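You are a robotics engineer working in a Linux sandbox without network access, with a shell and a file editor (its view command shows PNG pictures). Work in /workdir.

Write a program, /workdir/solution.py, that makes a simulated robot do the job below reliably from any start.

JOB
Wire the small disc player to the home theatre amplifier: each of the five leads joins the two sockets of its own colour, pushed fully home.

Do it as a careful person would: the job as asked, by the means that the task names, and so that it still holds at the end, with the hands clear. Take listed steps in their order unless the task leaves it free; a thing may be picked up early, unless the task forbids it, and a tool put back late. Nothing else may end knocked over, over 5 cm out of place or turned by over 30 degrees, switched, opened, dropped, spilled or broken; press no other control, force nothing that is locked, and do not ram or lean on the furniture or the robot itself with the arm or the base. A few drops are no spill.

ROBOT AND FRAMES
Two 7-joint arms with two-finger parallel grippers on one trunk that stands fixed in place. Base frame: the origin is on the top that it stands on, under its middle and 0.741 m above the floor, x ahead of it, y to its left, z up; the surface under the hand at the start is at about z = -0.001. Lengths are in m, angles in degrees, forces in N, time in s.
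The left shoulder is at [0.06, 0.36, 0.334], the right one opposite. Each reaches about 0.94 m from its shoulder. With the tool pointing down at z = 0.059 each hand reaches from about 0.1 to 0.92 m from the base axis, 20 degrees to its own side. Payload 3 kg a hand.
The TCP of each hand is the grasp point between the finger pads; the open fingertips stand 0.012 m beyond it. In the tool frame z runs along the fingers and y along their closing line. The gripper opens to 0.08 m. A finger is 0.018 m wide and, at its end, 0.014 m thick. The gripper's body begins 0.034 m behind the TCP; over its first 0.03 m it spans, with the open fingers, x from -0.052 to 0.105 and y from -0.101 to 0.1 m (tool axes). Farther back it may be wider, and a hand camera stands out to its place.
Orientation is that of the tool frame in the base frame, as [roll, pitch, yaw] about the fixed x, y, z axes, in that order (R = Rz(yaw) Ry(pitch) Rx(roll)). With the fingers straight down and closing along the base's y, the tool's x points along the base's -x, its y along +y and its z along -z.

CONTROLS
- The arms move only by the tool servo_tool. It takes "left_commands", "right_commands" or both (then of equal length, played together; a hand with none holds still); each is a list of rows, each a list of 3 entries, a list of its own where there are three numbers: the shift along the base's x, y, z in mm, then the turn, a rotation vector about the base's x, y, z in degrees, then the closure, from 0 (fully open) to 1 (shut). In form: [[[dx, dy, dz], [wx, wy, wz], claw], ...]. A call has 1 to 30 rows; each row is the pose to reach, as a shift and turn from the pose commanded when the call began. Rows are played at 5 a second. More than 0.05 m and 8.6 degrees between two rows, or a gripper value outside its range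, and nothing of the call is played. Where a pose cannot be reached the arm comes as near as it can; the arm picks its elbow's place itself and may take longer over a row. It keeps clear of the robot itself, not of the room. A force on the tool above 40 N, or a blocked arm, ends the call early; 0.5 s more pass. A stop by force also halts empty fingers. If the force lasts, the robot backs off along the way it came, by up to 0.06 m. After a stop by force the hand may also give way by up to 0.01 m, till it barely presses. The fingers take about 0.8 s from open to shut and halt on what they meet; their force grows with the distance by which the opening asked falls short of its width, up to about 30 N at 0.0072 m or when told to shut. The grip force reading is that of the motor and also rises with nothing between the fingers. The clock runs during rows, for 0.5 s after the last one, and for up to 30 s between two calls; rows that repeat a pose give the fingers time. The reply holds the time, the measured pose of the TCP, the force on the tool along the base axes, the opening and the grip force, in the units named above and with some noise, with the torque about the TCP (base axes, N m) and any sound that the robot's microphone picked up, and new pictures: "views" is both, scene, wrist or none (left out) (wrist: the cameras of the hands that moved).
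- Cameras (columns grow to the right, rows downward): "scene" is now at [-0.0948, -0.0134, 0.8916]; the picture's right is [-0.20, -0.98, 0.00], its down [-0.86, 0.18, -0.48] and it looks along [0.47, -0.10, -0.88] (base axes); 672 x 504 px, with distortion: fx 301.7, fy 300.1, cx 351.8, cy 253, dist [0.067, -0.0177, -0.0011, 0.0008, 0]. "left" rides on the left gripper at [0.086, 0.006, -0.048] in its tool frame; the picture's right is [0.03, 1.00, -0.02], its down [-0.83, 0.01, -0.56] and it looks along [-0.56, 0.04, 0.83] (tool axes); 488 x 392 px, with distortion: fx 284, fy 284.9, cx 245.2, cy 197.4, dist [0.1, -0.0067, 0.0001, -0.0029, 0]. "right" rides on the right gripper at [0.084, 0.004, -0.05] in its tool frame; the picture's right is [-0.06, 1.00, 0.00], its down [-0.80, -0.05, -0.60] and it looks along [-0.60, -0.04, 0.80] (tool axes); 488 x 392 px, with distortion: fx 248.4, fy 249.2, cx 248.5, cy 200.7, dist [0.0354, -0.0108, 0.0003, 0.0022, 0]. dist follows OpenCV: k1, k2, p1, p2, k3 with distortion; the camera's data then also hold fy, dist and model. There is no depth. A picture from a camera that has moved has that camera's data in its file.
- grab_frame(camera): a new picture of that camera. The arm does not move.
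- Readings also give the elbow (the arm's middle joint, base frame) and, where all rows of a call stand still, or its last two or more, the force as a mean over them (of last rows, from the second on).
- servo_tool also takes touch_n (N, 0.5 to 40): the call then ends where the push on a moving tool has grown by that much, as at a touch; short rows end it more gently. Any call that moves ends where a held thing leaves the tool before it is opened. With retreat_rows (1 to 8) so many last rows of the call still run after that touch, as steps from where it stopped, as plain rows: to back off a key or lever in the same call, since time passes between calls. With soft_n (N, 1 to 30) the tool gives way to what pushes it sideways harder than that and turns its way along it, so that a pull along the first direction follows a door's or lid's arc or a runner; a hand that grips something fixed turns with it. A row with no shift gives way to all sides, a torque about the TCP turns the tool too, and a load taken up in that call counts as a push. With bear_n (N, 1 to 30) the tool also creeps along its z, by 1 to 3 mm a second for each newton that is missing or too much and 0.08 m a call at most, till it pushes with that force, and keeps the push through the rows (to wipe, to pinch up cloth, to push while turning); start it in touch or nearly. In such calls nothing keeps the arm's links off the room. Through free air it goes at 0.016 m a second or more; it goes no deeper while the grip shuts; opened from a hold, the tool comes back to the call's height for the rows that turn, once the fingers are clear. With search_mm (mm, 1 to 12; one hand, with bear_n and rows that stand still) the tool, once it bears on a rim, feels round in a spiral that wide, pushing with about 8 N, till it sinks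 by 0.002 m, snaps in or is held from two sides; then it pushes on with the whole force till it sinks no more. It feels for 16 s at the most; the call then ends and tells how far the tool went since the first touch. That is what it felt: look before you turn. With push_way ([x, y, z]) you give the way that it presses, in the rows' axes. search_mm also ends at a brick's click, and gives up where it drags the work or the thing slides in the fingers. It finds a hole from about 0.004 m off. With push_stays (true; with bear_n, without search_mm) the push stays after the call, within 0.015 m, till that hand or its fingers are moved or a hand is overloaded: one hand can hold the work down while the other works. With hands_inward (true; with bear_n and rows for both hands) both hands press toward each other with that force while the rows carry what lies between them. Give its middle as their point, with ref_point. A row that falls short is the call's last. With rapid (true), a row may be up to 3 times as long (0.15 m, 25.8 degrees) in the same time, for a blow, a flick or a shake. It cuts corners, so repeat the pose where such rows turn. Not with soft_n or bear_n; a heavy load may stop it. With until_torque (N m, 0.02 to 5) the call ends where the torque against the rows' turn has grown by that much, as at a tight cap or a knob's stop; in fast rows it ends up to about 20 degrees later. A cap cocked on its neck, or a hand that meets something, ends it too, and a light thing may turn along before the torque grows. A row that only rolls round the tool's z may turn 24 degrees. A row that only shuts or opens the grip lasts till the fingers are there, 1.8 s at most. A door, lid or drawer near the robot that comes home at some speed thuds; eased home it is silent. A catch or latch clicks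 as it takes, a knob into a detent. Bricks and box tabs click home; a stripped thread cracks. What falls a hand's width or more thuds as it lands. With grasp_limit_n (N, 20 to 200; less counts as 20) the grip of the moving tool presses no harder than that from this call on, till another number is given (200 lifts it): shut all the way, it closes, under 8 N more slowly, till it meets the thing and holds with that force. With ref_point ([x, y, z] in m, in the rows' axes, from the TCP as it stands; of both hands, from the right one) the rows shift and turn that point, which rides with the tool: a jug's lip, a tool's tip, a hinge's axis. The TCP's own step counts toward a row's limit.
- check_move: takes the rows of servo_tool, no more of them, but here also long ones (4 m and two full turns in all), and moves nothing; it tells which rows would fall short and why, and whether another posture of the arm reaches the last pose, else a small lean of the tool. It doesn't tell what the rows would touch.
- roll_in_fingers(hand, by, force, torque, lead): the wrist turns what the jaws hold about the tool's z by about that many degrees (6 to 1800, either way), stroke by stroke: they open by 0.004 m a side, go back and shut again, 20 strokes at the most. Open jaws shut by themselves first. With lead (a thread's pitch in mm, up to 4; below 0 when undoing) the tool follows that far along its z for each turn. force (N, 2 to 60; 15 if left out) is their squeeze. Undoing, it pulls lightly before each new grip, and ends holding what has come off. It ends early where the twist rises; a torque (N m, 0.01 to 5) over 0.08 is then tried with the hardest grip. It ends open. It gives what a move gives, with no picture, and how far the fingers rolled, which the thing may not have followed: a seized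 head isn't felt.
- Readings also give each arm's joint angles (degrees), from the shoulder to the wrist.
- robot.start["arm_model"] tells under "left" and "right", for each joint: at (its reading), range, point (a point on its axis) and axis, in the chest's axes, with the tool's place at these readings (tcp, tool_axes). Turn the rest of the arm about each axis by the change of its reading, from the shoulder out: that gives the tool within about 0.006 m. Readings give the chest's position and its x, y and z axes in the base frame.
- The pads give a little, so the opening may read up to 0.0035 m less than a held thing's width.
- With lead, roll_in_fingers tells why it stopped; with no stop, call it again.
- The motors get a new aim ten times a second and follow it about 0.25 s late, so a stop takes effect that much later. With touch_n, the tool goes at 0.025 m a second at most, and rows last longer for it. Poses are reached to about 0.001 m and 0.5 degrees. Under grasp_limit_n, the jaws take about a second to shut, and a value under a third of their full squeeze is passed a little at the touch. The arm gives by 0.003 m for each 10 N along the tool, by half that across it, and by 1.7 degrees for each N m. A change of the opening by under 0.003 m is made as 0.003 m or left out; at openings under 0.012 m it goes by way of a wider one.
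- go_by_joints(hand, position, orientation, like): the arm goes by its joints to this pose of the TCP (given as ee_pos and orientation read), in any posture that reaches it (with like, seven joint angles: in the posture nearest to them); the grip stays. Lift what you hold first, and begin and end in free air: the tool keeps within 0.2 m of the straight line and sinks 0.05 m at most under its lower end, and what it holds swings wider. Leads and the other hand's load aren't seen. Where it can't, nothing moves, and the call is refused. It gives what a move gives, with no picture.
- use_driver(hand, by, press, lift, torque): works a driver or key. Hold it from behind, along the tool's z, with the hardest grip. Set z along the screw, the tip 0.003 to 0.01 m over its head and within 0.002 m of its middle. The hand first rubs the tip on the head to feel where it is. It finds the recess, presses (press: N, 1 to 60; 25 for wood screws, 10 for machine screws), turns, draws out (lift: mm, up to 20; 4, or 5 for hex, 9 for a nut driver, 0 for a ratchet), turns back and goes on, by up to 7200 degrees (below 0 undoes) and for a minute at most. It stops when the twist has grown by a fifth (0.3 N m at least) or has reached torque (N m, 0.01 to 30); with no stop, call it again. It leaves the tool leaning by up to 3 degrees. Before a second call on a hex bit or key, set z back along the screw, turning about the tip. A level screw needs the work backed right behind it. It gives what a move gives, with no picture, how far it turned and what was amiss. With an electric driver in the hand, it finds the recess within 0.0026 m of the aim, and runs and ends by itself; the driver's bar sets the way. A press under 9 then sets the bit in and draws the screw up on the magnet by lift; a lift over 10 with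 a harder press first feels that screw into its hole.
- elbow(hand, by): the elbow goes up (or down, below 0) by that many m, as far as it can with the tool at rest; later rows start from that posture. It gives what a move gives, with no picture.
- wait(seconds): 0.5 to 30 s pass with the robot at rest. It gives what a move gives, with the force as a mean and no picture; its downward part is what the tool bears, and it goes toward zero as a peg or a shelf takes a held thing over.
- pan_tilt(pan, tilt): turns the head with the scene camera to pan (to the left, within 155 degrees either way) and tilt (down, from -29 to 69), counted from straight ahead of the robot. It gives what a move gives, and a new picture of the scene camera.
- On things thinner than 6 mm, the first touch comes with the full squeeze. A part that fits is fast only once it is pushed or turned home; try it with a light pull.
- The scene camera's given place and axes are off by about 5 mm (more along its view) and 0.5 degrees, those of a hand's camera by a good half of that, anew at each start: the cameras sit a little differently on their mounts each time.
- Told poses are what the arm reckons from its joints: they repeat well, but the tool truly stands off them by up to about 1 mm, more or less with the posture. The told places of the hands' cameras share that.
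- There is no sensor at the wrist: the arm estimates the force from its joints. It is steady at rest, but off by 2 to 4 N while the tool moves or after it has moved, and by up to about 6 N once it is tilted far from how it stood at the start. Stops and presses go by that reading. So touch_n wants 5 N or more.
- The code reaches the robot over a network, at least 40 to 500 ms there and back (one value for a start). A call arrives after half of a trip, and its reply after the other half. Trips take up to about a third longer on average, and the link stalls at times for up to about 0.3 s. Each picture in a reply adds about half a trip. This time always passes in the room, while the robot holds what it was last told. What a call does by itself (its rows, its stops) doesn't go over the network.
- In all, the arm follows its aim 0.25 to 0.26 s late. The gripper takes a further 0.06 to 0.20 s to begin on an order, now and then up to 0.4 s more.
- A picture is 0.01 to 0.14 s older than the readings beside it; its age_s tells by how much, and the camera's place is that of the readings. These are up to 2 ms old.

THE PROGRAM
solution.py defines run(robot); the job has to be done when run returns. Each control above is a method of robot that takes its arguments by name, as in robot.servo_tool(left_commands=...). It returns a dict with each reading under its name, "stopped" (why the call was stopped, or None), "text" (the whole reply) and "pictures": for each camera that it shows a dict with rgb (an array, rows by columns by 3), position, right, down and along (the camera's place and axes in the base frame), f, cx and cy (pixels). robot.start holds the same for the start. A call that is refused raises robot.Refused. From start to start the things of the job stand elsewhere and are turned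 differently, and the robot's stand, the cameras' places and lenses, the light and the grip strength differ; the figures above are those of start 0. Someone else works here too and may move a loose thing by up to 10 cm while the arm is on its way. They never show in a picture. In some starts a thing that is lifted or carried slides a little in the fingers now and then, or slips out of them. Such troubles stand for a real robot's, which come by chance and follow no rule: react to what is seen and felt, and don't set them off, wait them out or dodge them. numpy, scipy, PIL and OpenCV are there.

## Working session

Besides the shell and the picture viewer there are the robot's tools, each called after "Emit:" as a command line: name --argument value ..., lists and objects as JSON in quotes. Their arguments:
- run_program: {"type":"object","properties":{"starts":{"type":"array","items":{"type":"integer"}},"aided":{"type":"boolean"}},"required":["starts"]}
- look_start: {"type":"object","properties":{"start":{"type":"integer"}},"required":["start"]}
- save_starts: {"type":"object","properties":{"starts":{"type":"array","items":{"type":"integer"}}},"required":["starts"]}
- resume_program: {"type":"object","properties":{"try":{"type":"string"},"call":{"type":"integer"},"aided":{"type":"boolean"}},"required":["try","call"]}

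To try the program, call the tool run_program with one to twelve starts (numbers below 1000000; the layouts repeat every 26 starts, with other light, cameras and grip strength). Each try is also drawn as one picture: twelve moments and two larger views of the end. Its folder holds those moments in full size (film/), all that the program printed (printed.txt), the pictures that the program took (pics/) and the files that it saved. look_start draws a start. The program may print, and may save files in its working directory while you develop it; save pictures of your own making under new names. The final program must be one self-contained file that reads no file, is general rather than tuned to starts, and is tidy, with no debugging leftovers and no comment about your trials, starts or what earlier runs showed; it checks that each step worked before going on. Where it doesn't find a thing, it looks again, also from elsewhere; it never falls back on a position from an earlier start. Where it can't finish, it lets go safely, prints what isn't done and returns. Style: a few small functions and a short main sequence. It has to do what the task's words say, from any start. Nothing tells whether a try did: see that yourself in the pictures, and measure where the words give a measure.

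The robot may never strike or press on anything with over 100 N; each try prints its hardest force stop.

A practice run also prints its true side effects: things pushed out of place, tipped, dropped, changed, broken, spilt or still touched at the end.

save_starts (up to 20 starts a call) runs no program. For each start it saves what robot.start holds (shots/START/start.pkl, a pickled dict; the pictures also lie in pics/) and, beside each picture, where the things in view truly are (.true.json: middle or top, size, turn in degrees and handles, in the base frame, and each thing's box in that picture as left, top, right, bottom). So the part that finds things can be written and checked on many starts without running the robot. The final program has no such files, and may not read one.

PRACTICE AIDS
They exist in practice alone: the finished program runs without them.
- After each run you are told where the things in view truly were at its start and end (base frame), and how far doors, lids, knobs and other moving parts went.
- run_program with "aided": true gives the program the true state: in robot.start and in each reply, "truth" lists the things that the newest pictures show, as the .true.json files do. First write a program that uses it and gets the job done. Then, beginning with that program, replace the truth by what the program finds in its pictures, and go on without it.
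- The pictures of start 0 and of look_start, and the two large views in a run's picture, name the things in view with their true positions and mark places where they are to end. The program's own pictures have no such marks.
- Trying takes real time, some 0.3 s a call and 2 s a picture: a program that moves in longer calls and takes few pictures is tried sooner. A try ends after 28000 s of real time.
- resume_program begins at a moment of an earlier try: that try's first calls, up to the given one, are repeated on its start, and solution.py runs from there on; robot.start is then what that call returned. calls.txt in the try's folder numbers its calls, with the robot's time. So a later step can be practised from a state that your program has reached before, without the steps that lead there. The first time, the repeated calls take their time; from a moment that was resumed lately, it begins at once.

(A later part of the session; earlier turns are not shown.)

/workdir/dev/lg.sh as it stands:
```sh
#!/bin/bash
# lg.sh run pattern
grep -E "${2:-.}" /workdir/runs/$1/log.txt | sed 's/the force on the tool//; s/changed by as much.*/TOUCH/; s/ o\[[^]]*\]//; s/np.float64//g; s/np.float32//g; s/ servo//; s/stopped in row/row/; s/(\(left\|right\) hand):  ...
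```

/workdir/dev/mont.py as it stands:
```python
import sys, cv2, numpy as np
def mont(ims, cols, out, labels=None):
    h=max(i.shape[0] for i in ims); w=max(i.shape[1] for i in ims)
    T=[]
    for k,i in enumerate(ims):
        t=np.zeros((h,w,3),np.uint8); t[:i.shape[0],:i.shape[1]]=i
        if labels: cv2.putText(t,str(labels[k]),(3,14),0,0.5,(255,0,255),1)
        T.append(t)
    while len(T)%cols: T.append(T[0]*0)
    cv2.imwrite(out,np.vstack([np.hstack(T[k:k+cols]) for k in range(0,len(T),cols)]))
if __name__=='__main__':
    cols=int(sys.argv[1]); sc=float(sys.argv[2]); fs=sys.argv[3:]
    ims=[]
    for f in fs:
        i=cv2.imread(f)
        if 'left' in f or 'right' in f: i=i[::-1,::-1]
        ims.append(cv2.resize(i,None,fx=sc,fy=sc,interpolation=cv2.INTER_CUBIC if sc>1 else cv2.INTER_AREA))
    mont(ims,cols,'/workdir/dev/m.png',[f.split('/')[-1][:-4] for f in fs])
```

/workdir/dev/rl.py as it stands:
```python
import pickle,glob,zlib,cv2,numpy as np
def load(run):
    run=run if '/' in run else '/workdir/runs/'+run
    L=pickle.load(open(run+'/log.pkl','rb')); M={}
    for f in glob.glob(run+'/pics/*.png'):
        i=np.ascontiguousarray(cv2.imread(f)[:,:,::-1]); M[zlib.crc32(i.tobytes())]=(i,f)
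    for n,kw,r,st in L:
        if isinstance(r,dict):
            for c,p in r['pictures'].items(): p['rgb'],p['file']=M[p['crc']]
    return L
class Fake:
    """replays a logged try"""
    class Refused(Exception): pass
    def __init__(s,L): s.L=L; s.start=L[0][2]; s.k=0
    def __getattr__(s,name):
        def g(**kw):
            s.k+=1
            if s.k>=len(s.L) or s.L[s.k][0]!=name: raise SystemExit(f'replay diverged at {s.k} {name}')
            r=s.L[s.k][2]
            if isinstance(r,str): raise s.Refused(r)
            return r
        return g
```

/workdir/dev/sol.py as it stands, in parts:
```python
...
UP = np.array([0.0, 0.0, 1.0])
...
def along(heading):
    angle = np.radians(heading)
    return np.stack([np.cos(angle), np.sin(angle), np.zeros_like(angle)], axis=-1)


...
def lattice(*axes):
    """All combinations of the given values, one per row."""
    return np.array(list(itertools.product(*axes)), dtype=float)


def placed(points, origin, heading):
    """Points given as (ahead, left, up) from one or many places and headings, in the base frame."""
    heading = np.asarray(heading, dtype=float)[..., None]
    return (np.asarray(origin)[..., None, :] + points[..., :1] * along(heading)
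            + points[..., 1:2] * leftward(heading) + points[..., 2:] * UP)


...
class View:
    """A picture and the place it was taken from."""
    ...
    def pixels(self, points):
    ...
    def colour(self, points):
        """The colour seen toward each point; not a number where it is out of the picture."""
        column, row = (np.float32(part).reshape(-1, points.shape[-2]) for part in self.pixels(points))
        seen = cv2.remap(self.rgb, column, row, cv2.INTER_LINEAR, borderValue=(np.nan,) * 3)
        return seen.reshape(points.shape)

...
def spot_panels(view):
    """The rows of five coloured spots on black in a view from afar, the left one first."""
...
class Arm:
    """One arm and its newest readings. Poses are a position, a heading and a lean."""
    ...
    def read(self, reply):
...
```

View /workdir/dev/m.png

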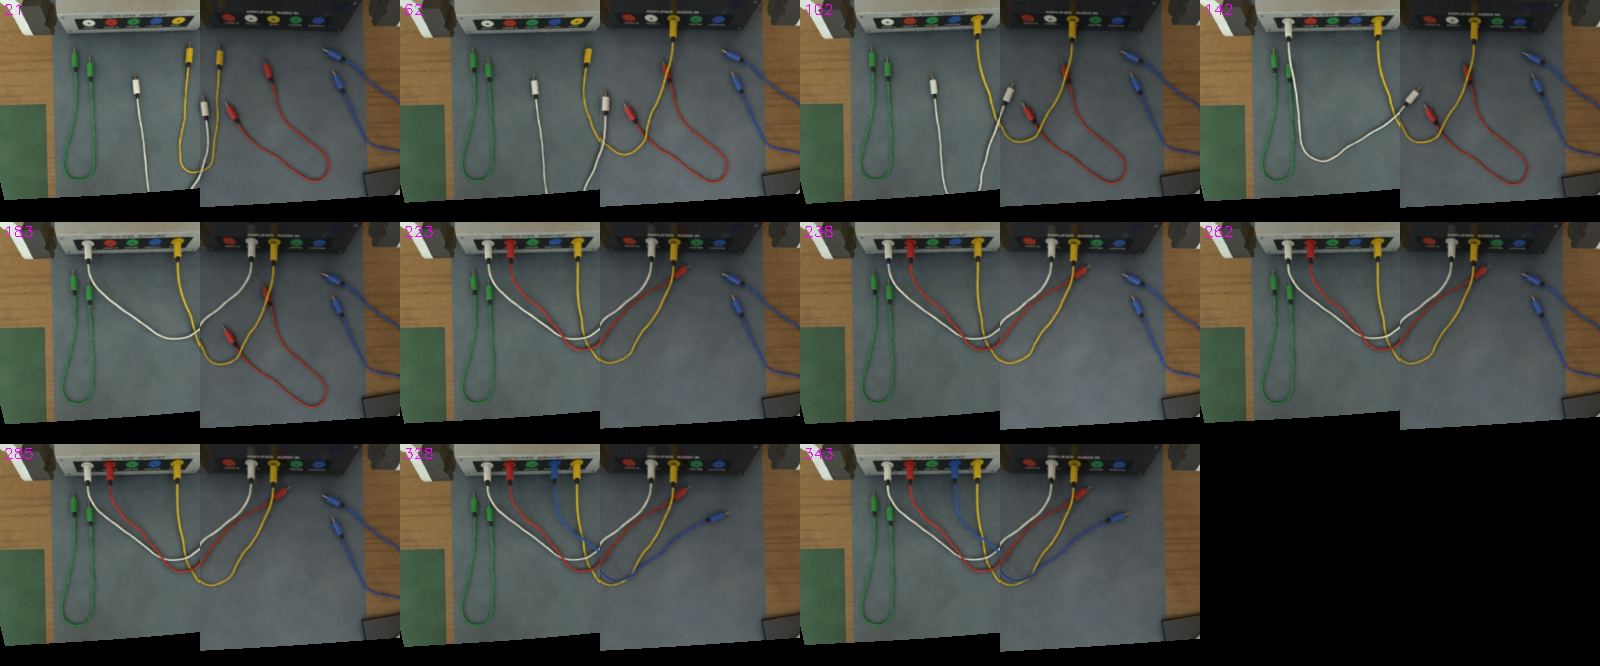

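```bash
cd /workdir/dev; ls ../shots ../shots/0 ../shots/0/pics; python3 - <<'E'
import json,glob
d=json.load(open(glob.glob('/workdir/shots/0/pics/*scene.true.json')[0]))
print(str(d)[:1800])
E
cat > lay.py <<'E'
import pickle,sys,cv2,numpy as np
from sol import *
from mont import mont
ims=[];lab=[]
for s in map(int,sys.argv[1:]):
    st=pickle.load(open(f'../shots/{s}/start.pkl','rb')); v=View(st['pictures']['scene']); P=spot_panels(v)
    c=(P[0].middle+P[1].middle)/2*(1,1,0); h=(P[0].heading+P[1].heading)/2; cell=0.0027
    A=np.arange(0.08,-0.5,-cell); B=np.arange(0.43,-0.43,-cell)
    g=placed(lattice(A,B,[0]),c,h).reshape(len(A),len(B),3)
    ims.append(np.nan_to_num(v.colour(g)).astype(np.uint8)[:,:,::-1]); lab.append(f'{s} h{h:.0f}')
mont(ims,5,'m.png',lab)
E
python3 lay.py $(seq 0 25)
```

```text
../shots:
0
1
10
11
12
13
14
15
16
17
18
19
2
20
21
22
23
24
25
26
28
3
37
4
42
5
52
6
63
68
7
8
9

../shots/0:
pics
start.pkl

../shots/0/pics:
000_left.json
000_left.png
000_left.true.json
000_right.json
000_right.png
000_right.true.json
000_scene.json
000_scene.png
000_scene.true.json
{'time_s': 0.0, 'things': [{'name': 'green signal lead', 'centre': [0.305, 0.131, 0.002], 'corners': [[0.221, 0.105, 0.004], [0.243, 0.068, 0.004], [0.412, 0.155, 0.004], [0.387, 0.206, 0.004]], 'top_z': 0.005, 'box': [257, 255, 305, 307]}, {'name': 'green signal plug', 'centre': [0.406, 0.216, 0.004], 'size': [0.011, 0.011, 0.048], 'yaw': 117.0, 'tilt': 90, 'foot_top_z': [-0.001, 0.009], 'box': [249, 254, 258, 264]}, {'name': 'green signal plug', 'centre': [0.432, 0.165, 0.004], 'size': [0.011, 0.011, 0.048], 'yaw': 115.0, 'tilt': 90, 'foot_top_z': [-0.001, 0.009], 'box': [265, 244, 273, 255]}, {'name': 'white signal lead', 'centre': [0.247, 0.046, 0.002], 'corners': [[0.158, 0.039,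 0.001], [0.171, 0.001, 0.001], [0.357, 0.051, 0.005], [0.342, 0.097, 0.005]], 'top_z': 0.005, 'box': [291, 263, 331, 323]}, {'name': 'white signal plug', 'centre': [0.364, 0.101, 0.004], 'size': [0.011, 0.011, 0.048], 'yaw': 101.0, 'tilt': 88, 'foot_top_z': [-0.002, 0.011], 'box': [288, 258, 293, 271]}, {'name': 'white signal plug', 'centre': [0.378, 0.057, 0.005], 'size': [0.011, 0.011, 0.048], 'yaw': 107.0, 'tilt': 88, 'foot_top_z': [-0.002, 0.011], 'box': [300, 252, 307, 264]}, {'name': 'yellow signal lead', 'centre': [0.289, 0.02, 0.002], 'corners': [[0.203, 0.022, 0.004], [0.377, -0.034, 0.004], [0.408, 0.022, 0.004], [0.215, 0.067, 0.001]], 'top_z': 0.004, 'box': [304, 249, 331, 309]}, {'name': 'yellow signal plug', 'centre': [0.429, 0.016, 0.004], 'size': [0.011, 0.011, 0.048], 'yaw': 76.0, 'tilt': 90, 'foot_top_z': [-0.001, 0.009], 'box': [311, 236, 315, 249]}, {'name': 'yellow signal plug', 'centre': [0.398, -0.037, 0.004], 'size': [0.011, 0.011, 0.048], 'yaw': 81.0, 'tilt': 90, 'foot_top_z': [-0.001, 0.009], 'box': [329, 242, 332, 254]}, {'name': 'red signal lead', 'centre': [0.29
```

View /workdir/dev/m.png

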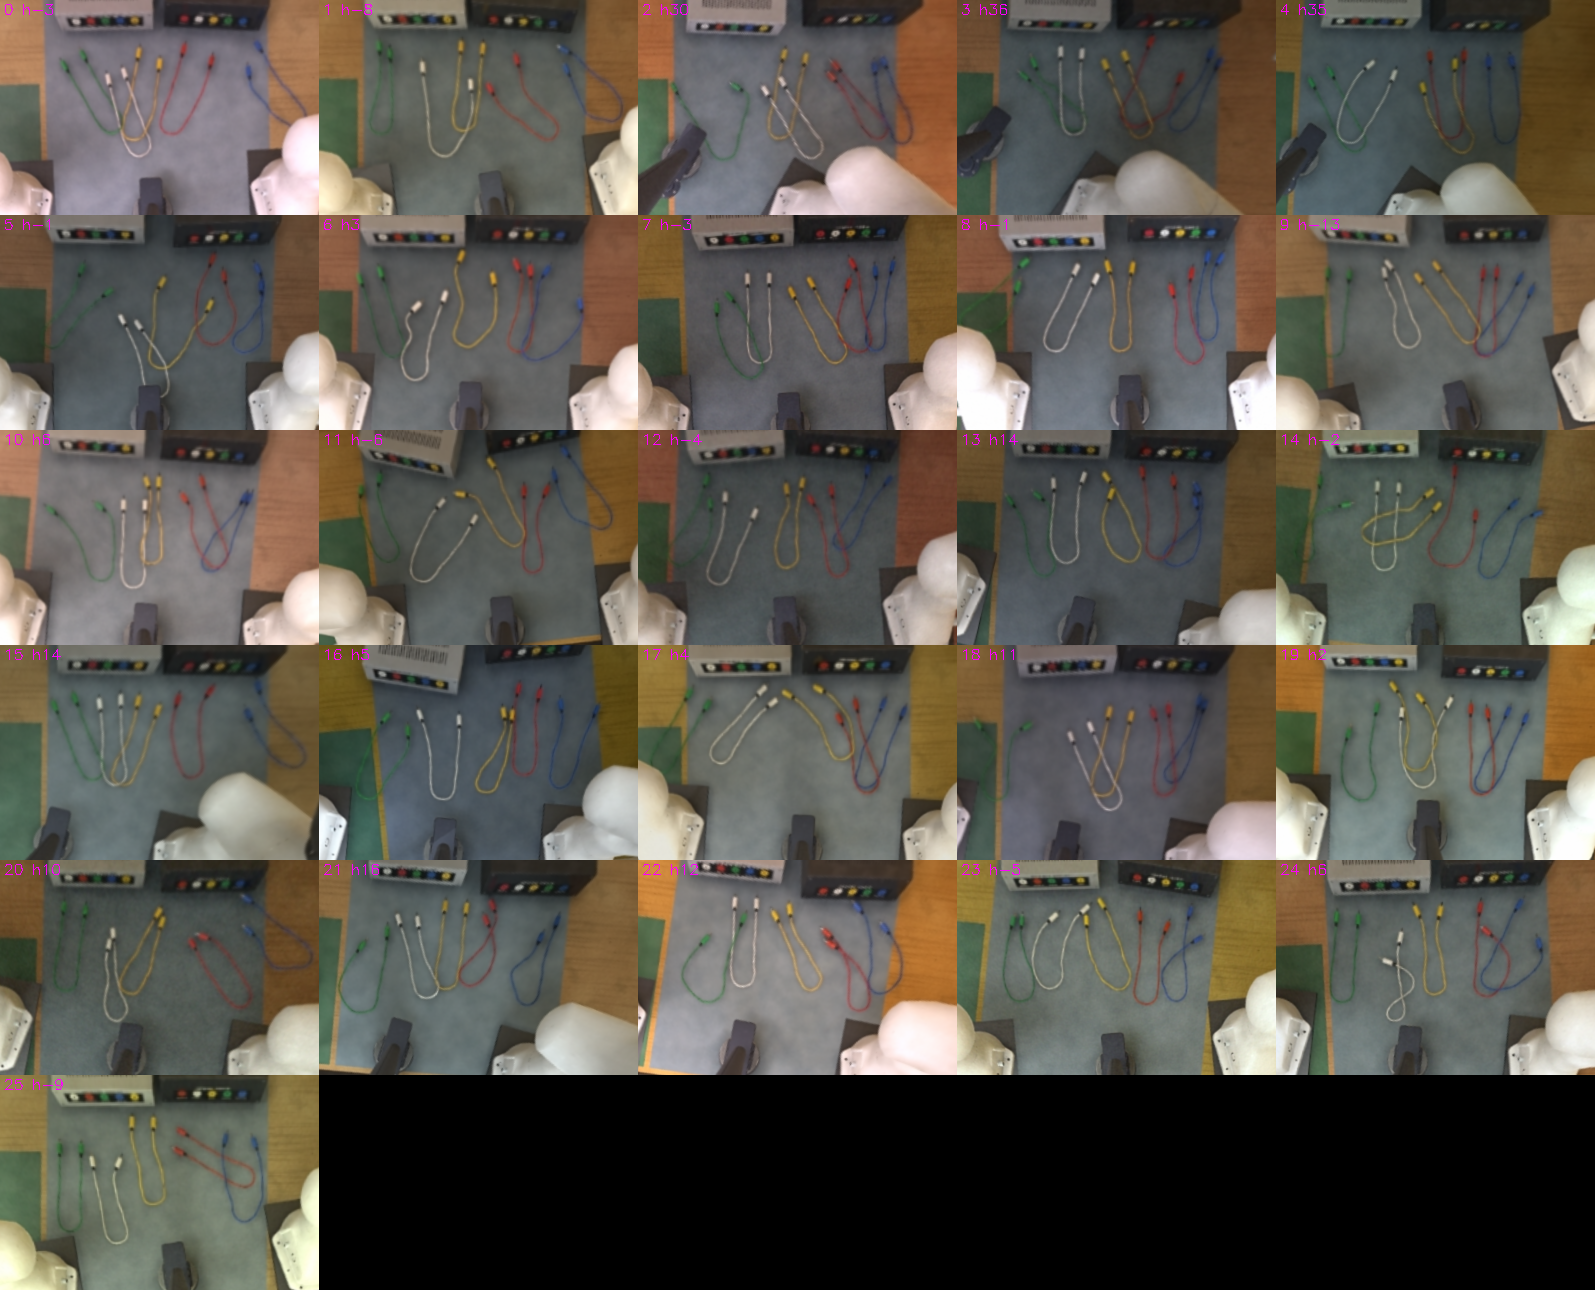

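```bash
cd /workdir/dev; ./lg.sh 016_start1 'plug_in/press|short|====' 130 | head -42; echo; ./lg.sh 016_start25 'plug_in/press|short|====' 130 | head -22; python3 - <<'E'
import rl
L=rl.load('016_start1')
for k in (89,90): print(k,L[k][2]['text'][:900])
E
```

```text
  ==== yellow 1 left
#45 plug_in/press l t53.2 p[0.4382, -0.1381, 0.0403] F[0.7, 1.2, -0.3] g0.01  row 18  TOUCH
   short 4.24316373224872 off 0.10893801143671847 0.07915422429102814
#48 plug_in/press l t58.9 p[0.4498, -0.1418, 0.0391] F[-16.6, 8.2, 1.9] g0.01  
#49 plug_in/press l t60.5 p[0.4507, -0.1434, 0.0392] F[2.2, -1.9, -3.4] g0.01  row 5  TOUCH
   short -5.954285619478436 off 0.7661181223896488 -0.620845775708978
  ==== yellow 0 left
#86 plug_in/press l t103.4 p[0.4751, 0.053, 0.0407] F[0.0, -0.2, -0.8] g0.01 snap row 24  TOUCH
   short -1.7122398826456928 off -0.3772235835109524 -0.15834577570898734
#89 plug_in/press l t107.9 p[0.4802, 0.0504, 0.0404] F[-23.9, 4.1, 3.0] g0.01  
   short -6.34268073618611 off 0.026958764012619846 -1.2708457757089897
  ==== white 0 right
#126 plug_in/press r t150.5 p[0.4925, 0.2036, 0.0408] F[-0.7, -0.6, 1.5] g0.01  row 20  TOUCH
   short 6.703695360484749 off 3.180329148362532 1.766654224290995
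#129 plug_in/press r t156.5 p[0.5035, 0.2043, 0.0405] F[-24.9, -4.5, 6.3] g0.01 snap 
   short 6.690955319643782 off 6.803375106228229 4.229154224290994
  ==== white 1 left
#166 plug_in/press l t199.0 p[0.4468, -0.1041, 0.0399] F[1.1, 0.4, -0.9] g0.01  row 20  TOUCH
   short 3.053048618670692 off -0.15121138385655902 -0.4708457757089807
#169 plug_in/press l t204.4 p[0.4573, -0.1058, 0.0389] F[-21.3, 12.0, 4.0] g0.01 snap 
#170 plug_in/press l t205.7 p[0.4573, -0.1057, 0.0388] F[0.6, 1.1, -2.8] g0.01  row 4  TOUCH
   short -7.428815414256998 off 0.11437204049992519 -1.8208457757089778
  ==== red 0 right
#207 plug_in/press r t249.8 p[0.4918, 0.1675, 0.0409] F[-0.3, -0.2, 0.2] g0.01  row 22  TOUCH
   short 1.941366073982059 off 0.6075563441504402 -0.07084577570900391
#210 plug_in/press r t255.1 p[0.4979, 0.1667, 0.0404] F[-0.6, -2.3, 0.9] g0.01 snap row 18  TOUCH
   short -5.12648474317148 off -0.43941410071809006 -0.5958457757090224
  ==== red 1 left
  ==== green 0 right
  ==== green 1 left
  ==== blue 0 right
#312 plug_in/press r t378.6 p[0.4823, 0.091, 0.0408] F[-0.1, -1.1, 0.9] g0.01  row 24  TOUCH
   short 11.381600022777734 off -1.770050942774514 1.8291542242909742
#315 plug_in/press r t384.6 p[0.4913, 0.0906, 0.0407] F[0.3, -2.1, -0.6] g0.01 snap row 23  TOUCH
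   short -8.886623036190489 off 0.45667054885775576 -0.13334577570903172
  ==== blue 1 left

  ==== yellow 1 left
#45 plug_in/press l t55.5 p[0.4343, -0.1602, 0.0405] F[-1.4, -1.1, 0.6] g0.0103 snap row 23  TOUCH
   short -0.8873791203368993 off -0.07995980369232637 0.029154224291033648
#48 plug_in/press l t59.4 p[0.4344, -0.1603, 0.0404] F[-0.7, -1.5, 0.6] g0.0103  row 12  TOUCH
   short -0.9374102483851564 off -0.4694475032404025 -0.3958457757089681
  ==== yellow 0 left
#85 plug_in/press l t101.6 p[0.4545, 0.0386, 0.0415] F[-1.3, -2.5, -1.0] g0.0103  row 23  TOUCH
   short 3.283509330437926 off 0.2302508406045653 -0.2458457757089777
#88 plug_in/press l t107.1 p[0.4646, 0.0365, 0.0413] F[-24.0, 0.1, 4.6] g0.0103  
#89 plug_in/press l t108.5 p[0.4683, 0.0368, 0.0413] F[-0.9, -3.6, -1.7] g0.0103 snap row 4  TOUCH
   short 0.9720523725126489 off 0.17809026032471595 0.054154224291023956
  ==== white 0 right
#126 plug_in/press r t151.2 p[0.4927, 0.1918, 0.041] F[-7.8, 6.8, -1.9] g0.0103  
   short 2.0794146309807062 off -1.7339946985505363 -0.5708457757089835
#129 plug_in/press r t156.2 p[0.4989, 0.192, 0.0413] F[-1.6, 1.8, 1.0] g0.0103 snap row 18  TOUCH
   short -0.7128838161770789 off -0.7640771453171127 0.1291542242910157
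  ==== white 1 left
#168 plug_in/press l t202.5 p[0.4369, -0.1206, 0.0404] F[-3.1, -1.3, -0.8] g0.0103  row 19  TOUCH
   short 2.796688496714466 off 0.40685537391741533 -0.5208457757089682
#171 plug_in/press l t207.1 p[0.4414, -0.1216, 0.0406] F[-1.3, -0.5, -1.2] g0.0103 snap row 16  TOUCH
   short -2.02556601918348 off 0.23119835764579716 -0.6333457757089698
  ==== red 0 right
89 t: 107.9
left_ee_pos: [0.4802, 0.0504, 0.0404]
left_orientation: [-179.9, 13.0, 171.9]
left_wrist_force: [-23.9, 4.1, 3.0]
left_torque: [-0.13, 0.39, 0.0]
left_finger_gap: 0.01
left_grasp_force: 32.5
left_joint angles: [26.4, 27.9, 4.8, 134.0, -50.0, 9.2, 71.1]
left_elbow: [0.2551, 0.2558, 0.5749]
right_ee_pos: [0.5531, -0.1662, 0.5835]
right_orientation: [179.1, 75.1, -159.5]
right_wrist_force: [2.6, -4.2, 1.6]
right_torque: [0.23, 0.33, 0.36]
right_finger_gap: 0.08
right_grasp_force: 0.1
right_joint angles: [12.6, -25.7, -3.0, 137.8, -58.7, -12.7, 54.0]
right_elbow: [0.0, -0.3779, 0.654]
left joints allow a turn about the tool's z of: [290.0, -140.0]
chest position: [-0.0002, -0.0, 0.334]
chest axes: [[1.0, 0.0, 0.0], [0.0, 1.0, 0.0], [0.0, 0.0, 1.0]]
head pan, tilt: [-1.9, 62.2]
stops so far: 1, the hardest at 40 N
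90 t: 108.6
left_ee_pos: [0.4802, 0.0504, 0.0404]
left_orientation: [-179.9, 13.0, 171.9]
left_wrist_force: [-24.0, 3.8, 2.7]
left_mean force: [-24.04, 3.79, 2.74]
left_torque: [-0.11, 0.39, 0.02]
left_finger_gap: 0.01
left_grasp_force: 33.2
left_joint angles: [26.4, 27.9, 4.8, 134.0, -50.0, 9.2, 71.1]
left_elbow: [0.2551, 0.2558, 0.5749]
right_ee_pos: [0.5531, -0.1661, 0.5835]
right_orientation: [179.1, 75.1, -159.5]
right_wrist_force: [2.5, -4.2, 1.6]
right_mean force: [2.54, -4.22, 1.56]
right_torque: [0.25, 0.33, 0.33]
right_finger_gap: 0.08
right_grasp_force: 0.1
right_joint angles: [12.6, -25.7, -3.0, 137.8, -58.7, -12.7, 54.0]
right_elbow: [0.0, -0.3779, 0.654]
left joints allow a turn about the tool's z of: [290.0, -140.0]
chest position: [-0.0002, -0.0, 0.334]
chest axes: [[1.0, 0.0, 0.0], [0.0, 1.0, 0.0], [0.0, 0.0, 1.0]]
head pan, tilt: [-1.9, 62.2]
stops so far: 1, the hardest a
```

```bash
cd /workdir/dev; cat > ih.py <<'E'
import sys,rl,cv2,numpy as np
from sol import *
from mont import mont
def views(run,pred):
    L=rl.load(run); rob=rl.Fake(L); arms={h:Arm(rob,h) for h in('left','right')}
    import copy
    for k,(n,kw,r,st) in enumerate(L):
        if isinstance(r,str): continue
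        if 'left_ee_pos' in r: last=r
        if n=='grab_frame' and pred(k,st):
            h=kw['camera']; a=arms[h]; a.read(last); v=View(r['pictures'][h],a.rotation.apply(a.camera_offset)); v.raw=r['pictures'][h]['rgb']
            yield k,copy.copy(a),v
def crop(v,c,pts=(),w=32,h=48,sc=4,gain=1.0):
    x,y=[float(q) for q in v.pixels(c)]
    M=np.array([[-1/sc,0,x+w],[0,-1/sc,y+h]])
    i=cv2.warpAffine(np.ascontiguousarray(v.raw[:,:,::-1]),M,(2*w*sc,2*h*sc),flags=cv2.INTER_CUBIC|cv2.WARP_INVERSE_MAP)
    i=(255*(i/255.)**gain).astype(np.uint8)
    for P,col in pts:
        for px,py in zip(*v.pixels(P)): cv2.circle(i,(int(round((x+w-px)*sc)),int(round((y+h-py)*sc))),1,col,-1)
    return i
if __name__=='__main__':
    ims=[];lab=[]
    for arg in sys.argv[1:]:
        run,ks=arg.split(':'); ks=list(map(int,ks.split(',')))
        for k,a,v in views(run,lambda k,st:k in ks):
            m=a.position+0.0055*along(a.heading)-0.009*UP
            an=np.radians(np.arange(0,360,30)); ring=lambda x,r:placed(np.stack([0*an+x,r*np.cos(an),r*np.sin(an)],-1),m,a.heading)
            ims.append(crop(v,m-0.006*along(a.heading),[(ring(-0.013,0.0058),(255,0,255)),(ring(-0.013,0.0034),(255,255,0)),(ring(-0.022,0.0018),(0,0,255)),(ring(0.013,0.0058)[:7],(0,255,0))],gain=0.7)); lab.append(k)
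    mont(ims,6,'m.png',lab)
E
python3 ih.py 016_start1:39,51,120,160,201,305 016_start25:39,120,203,261,264,382
```

```text
(no output)
```

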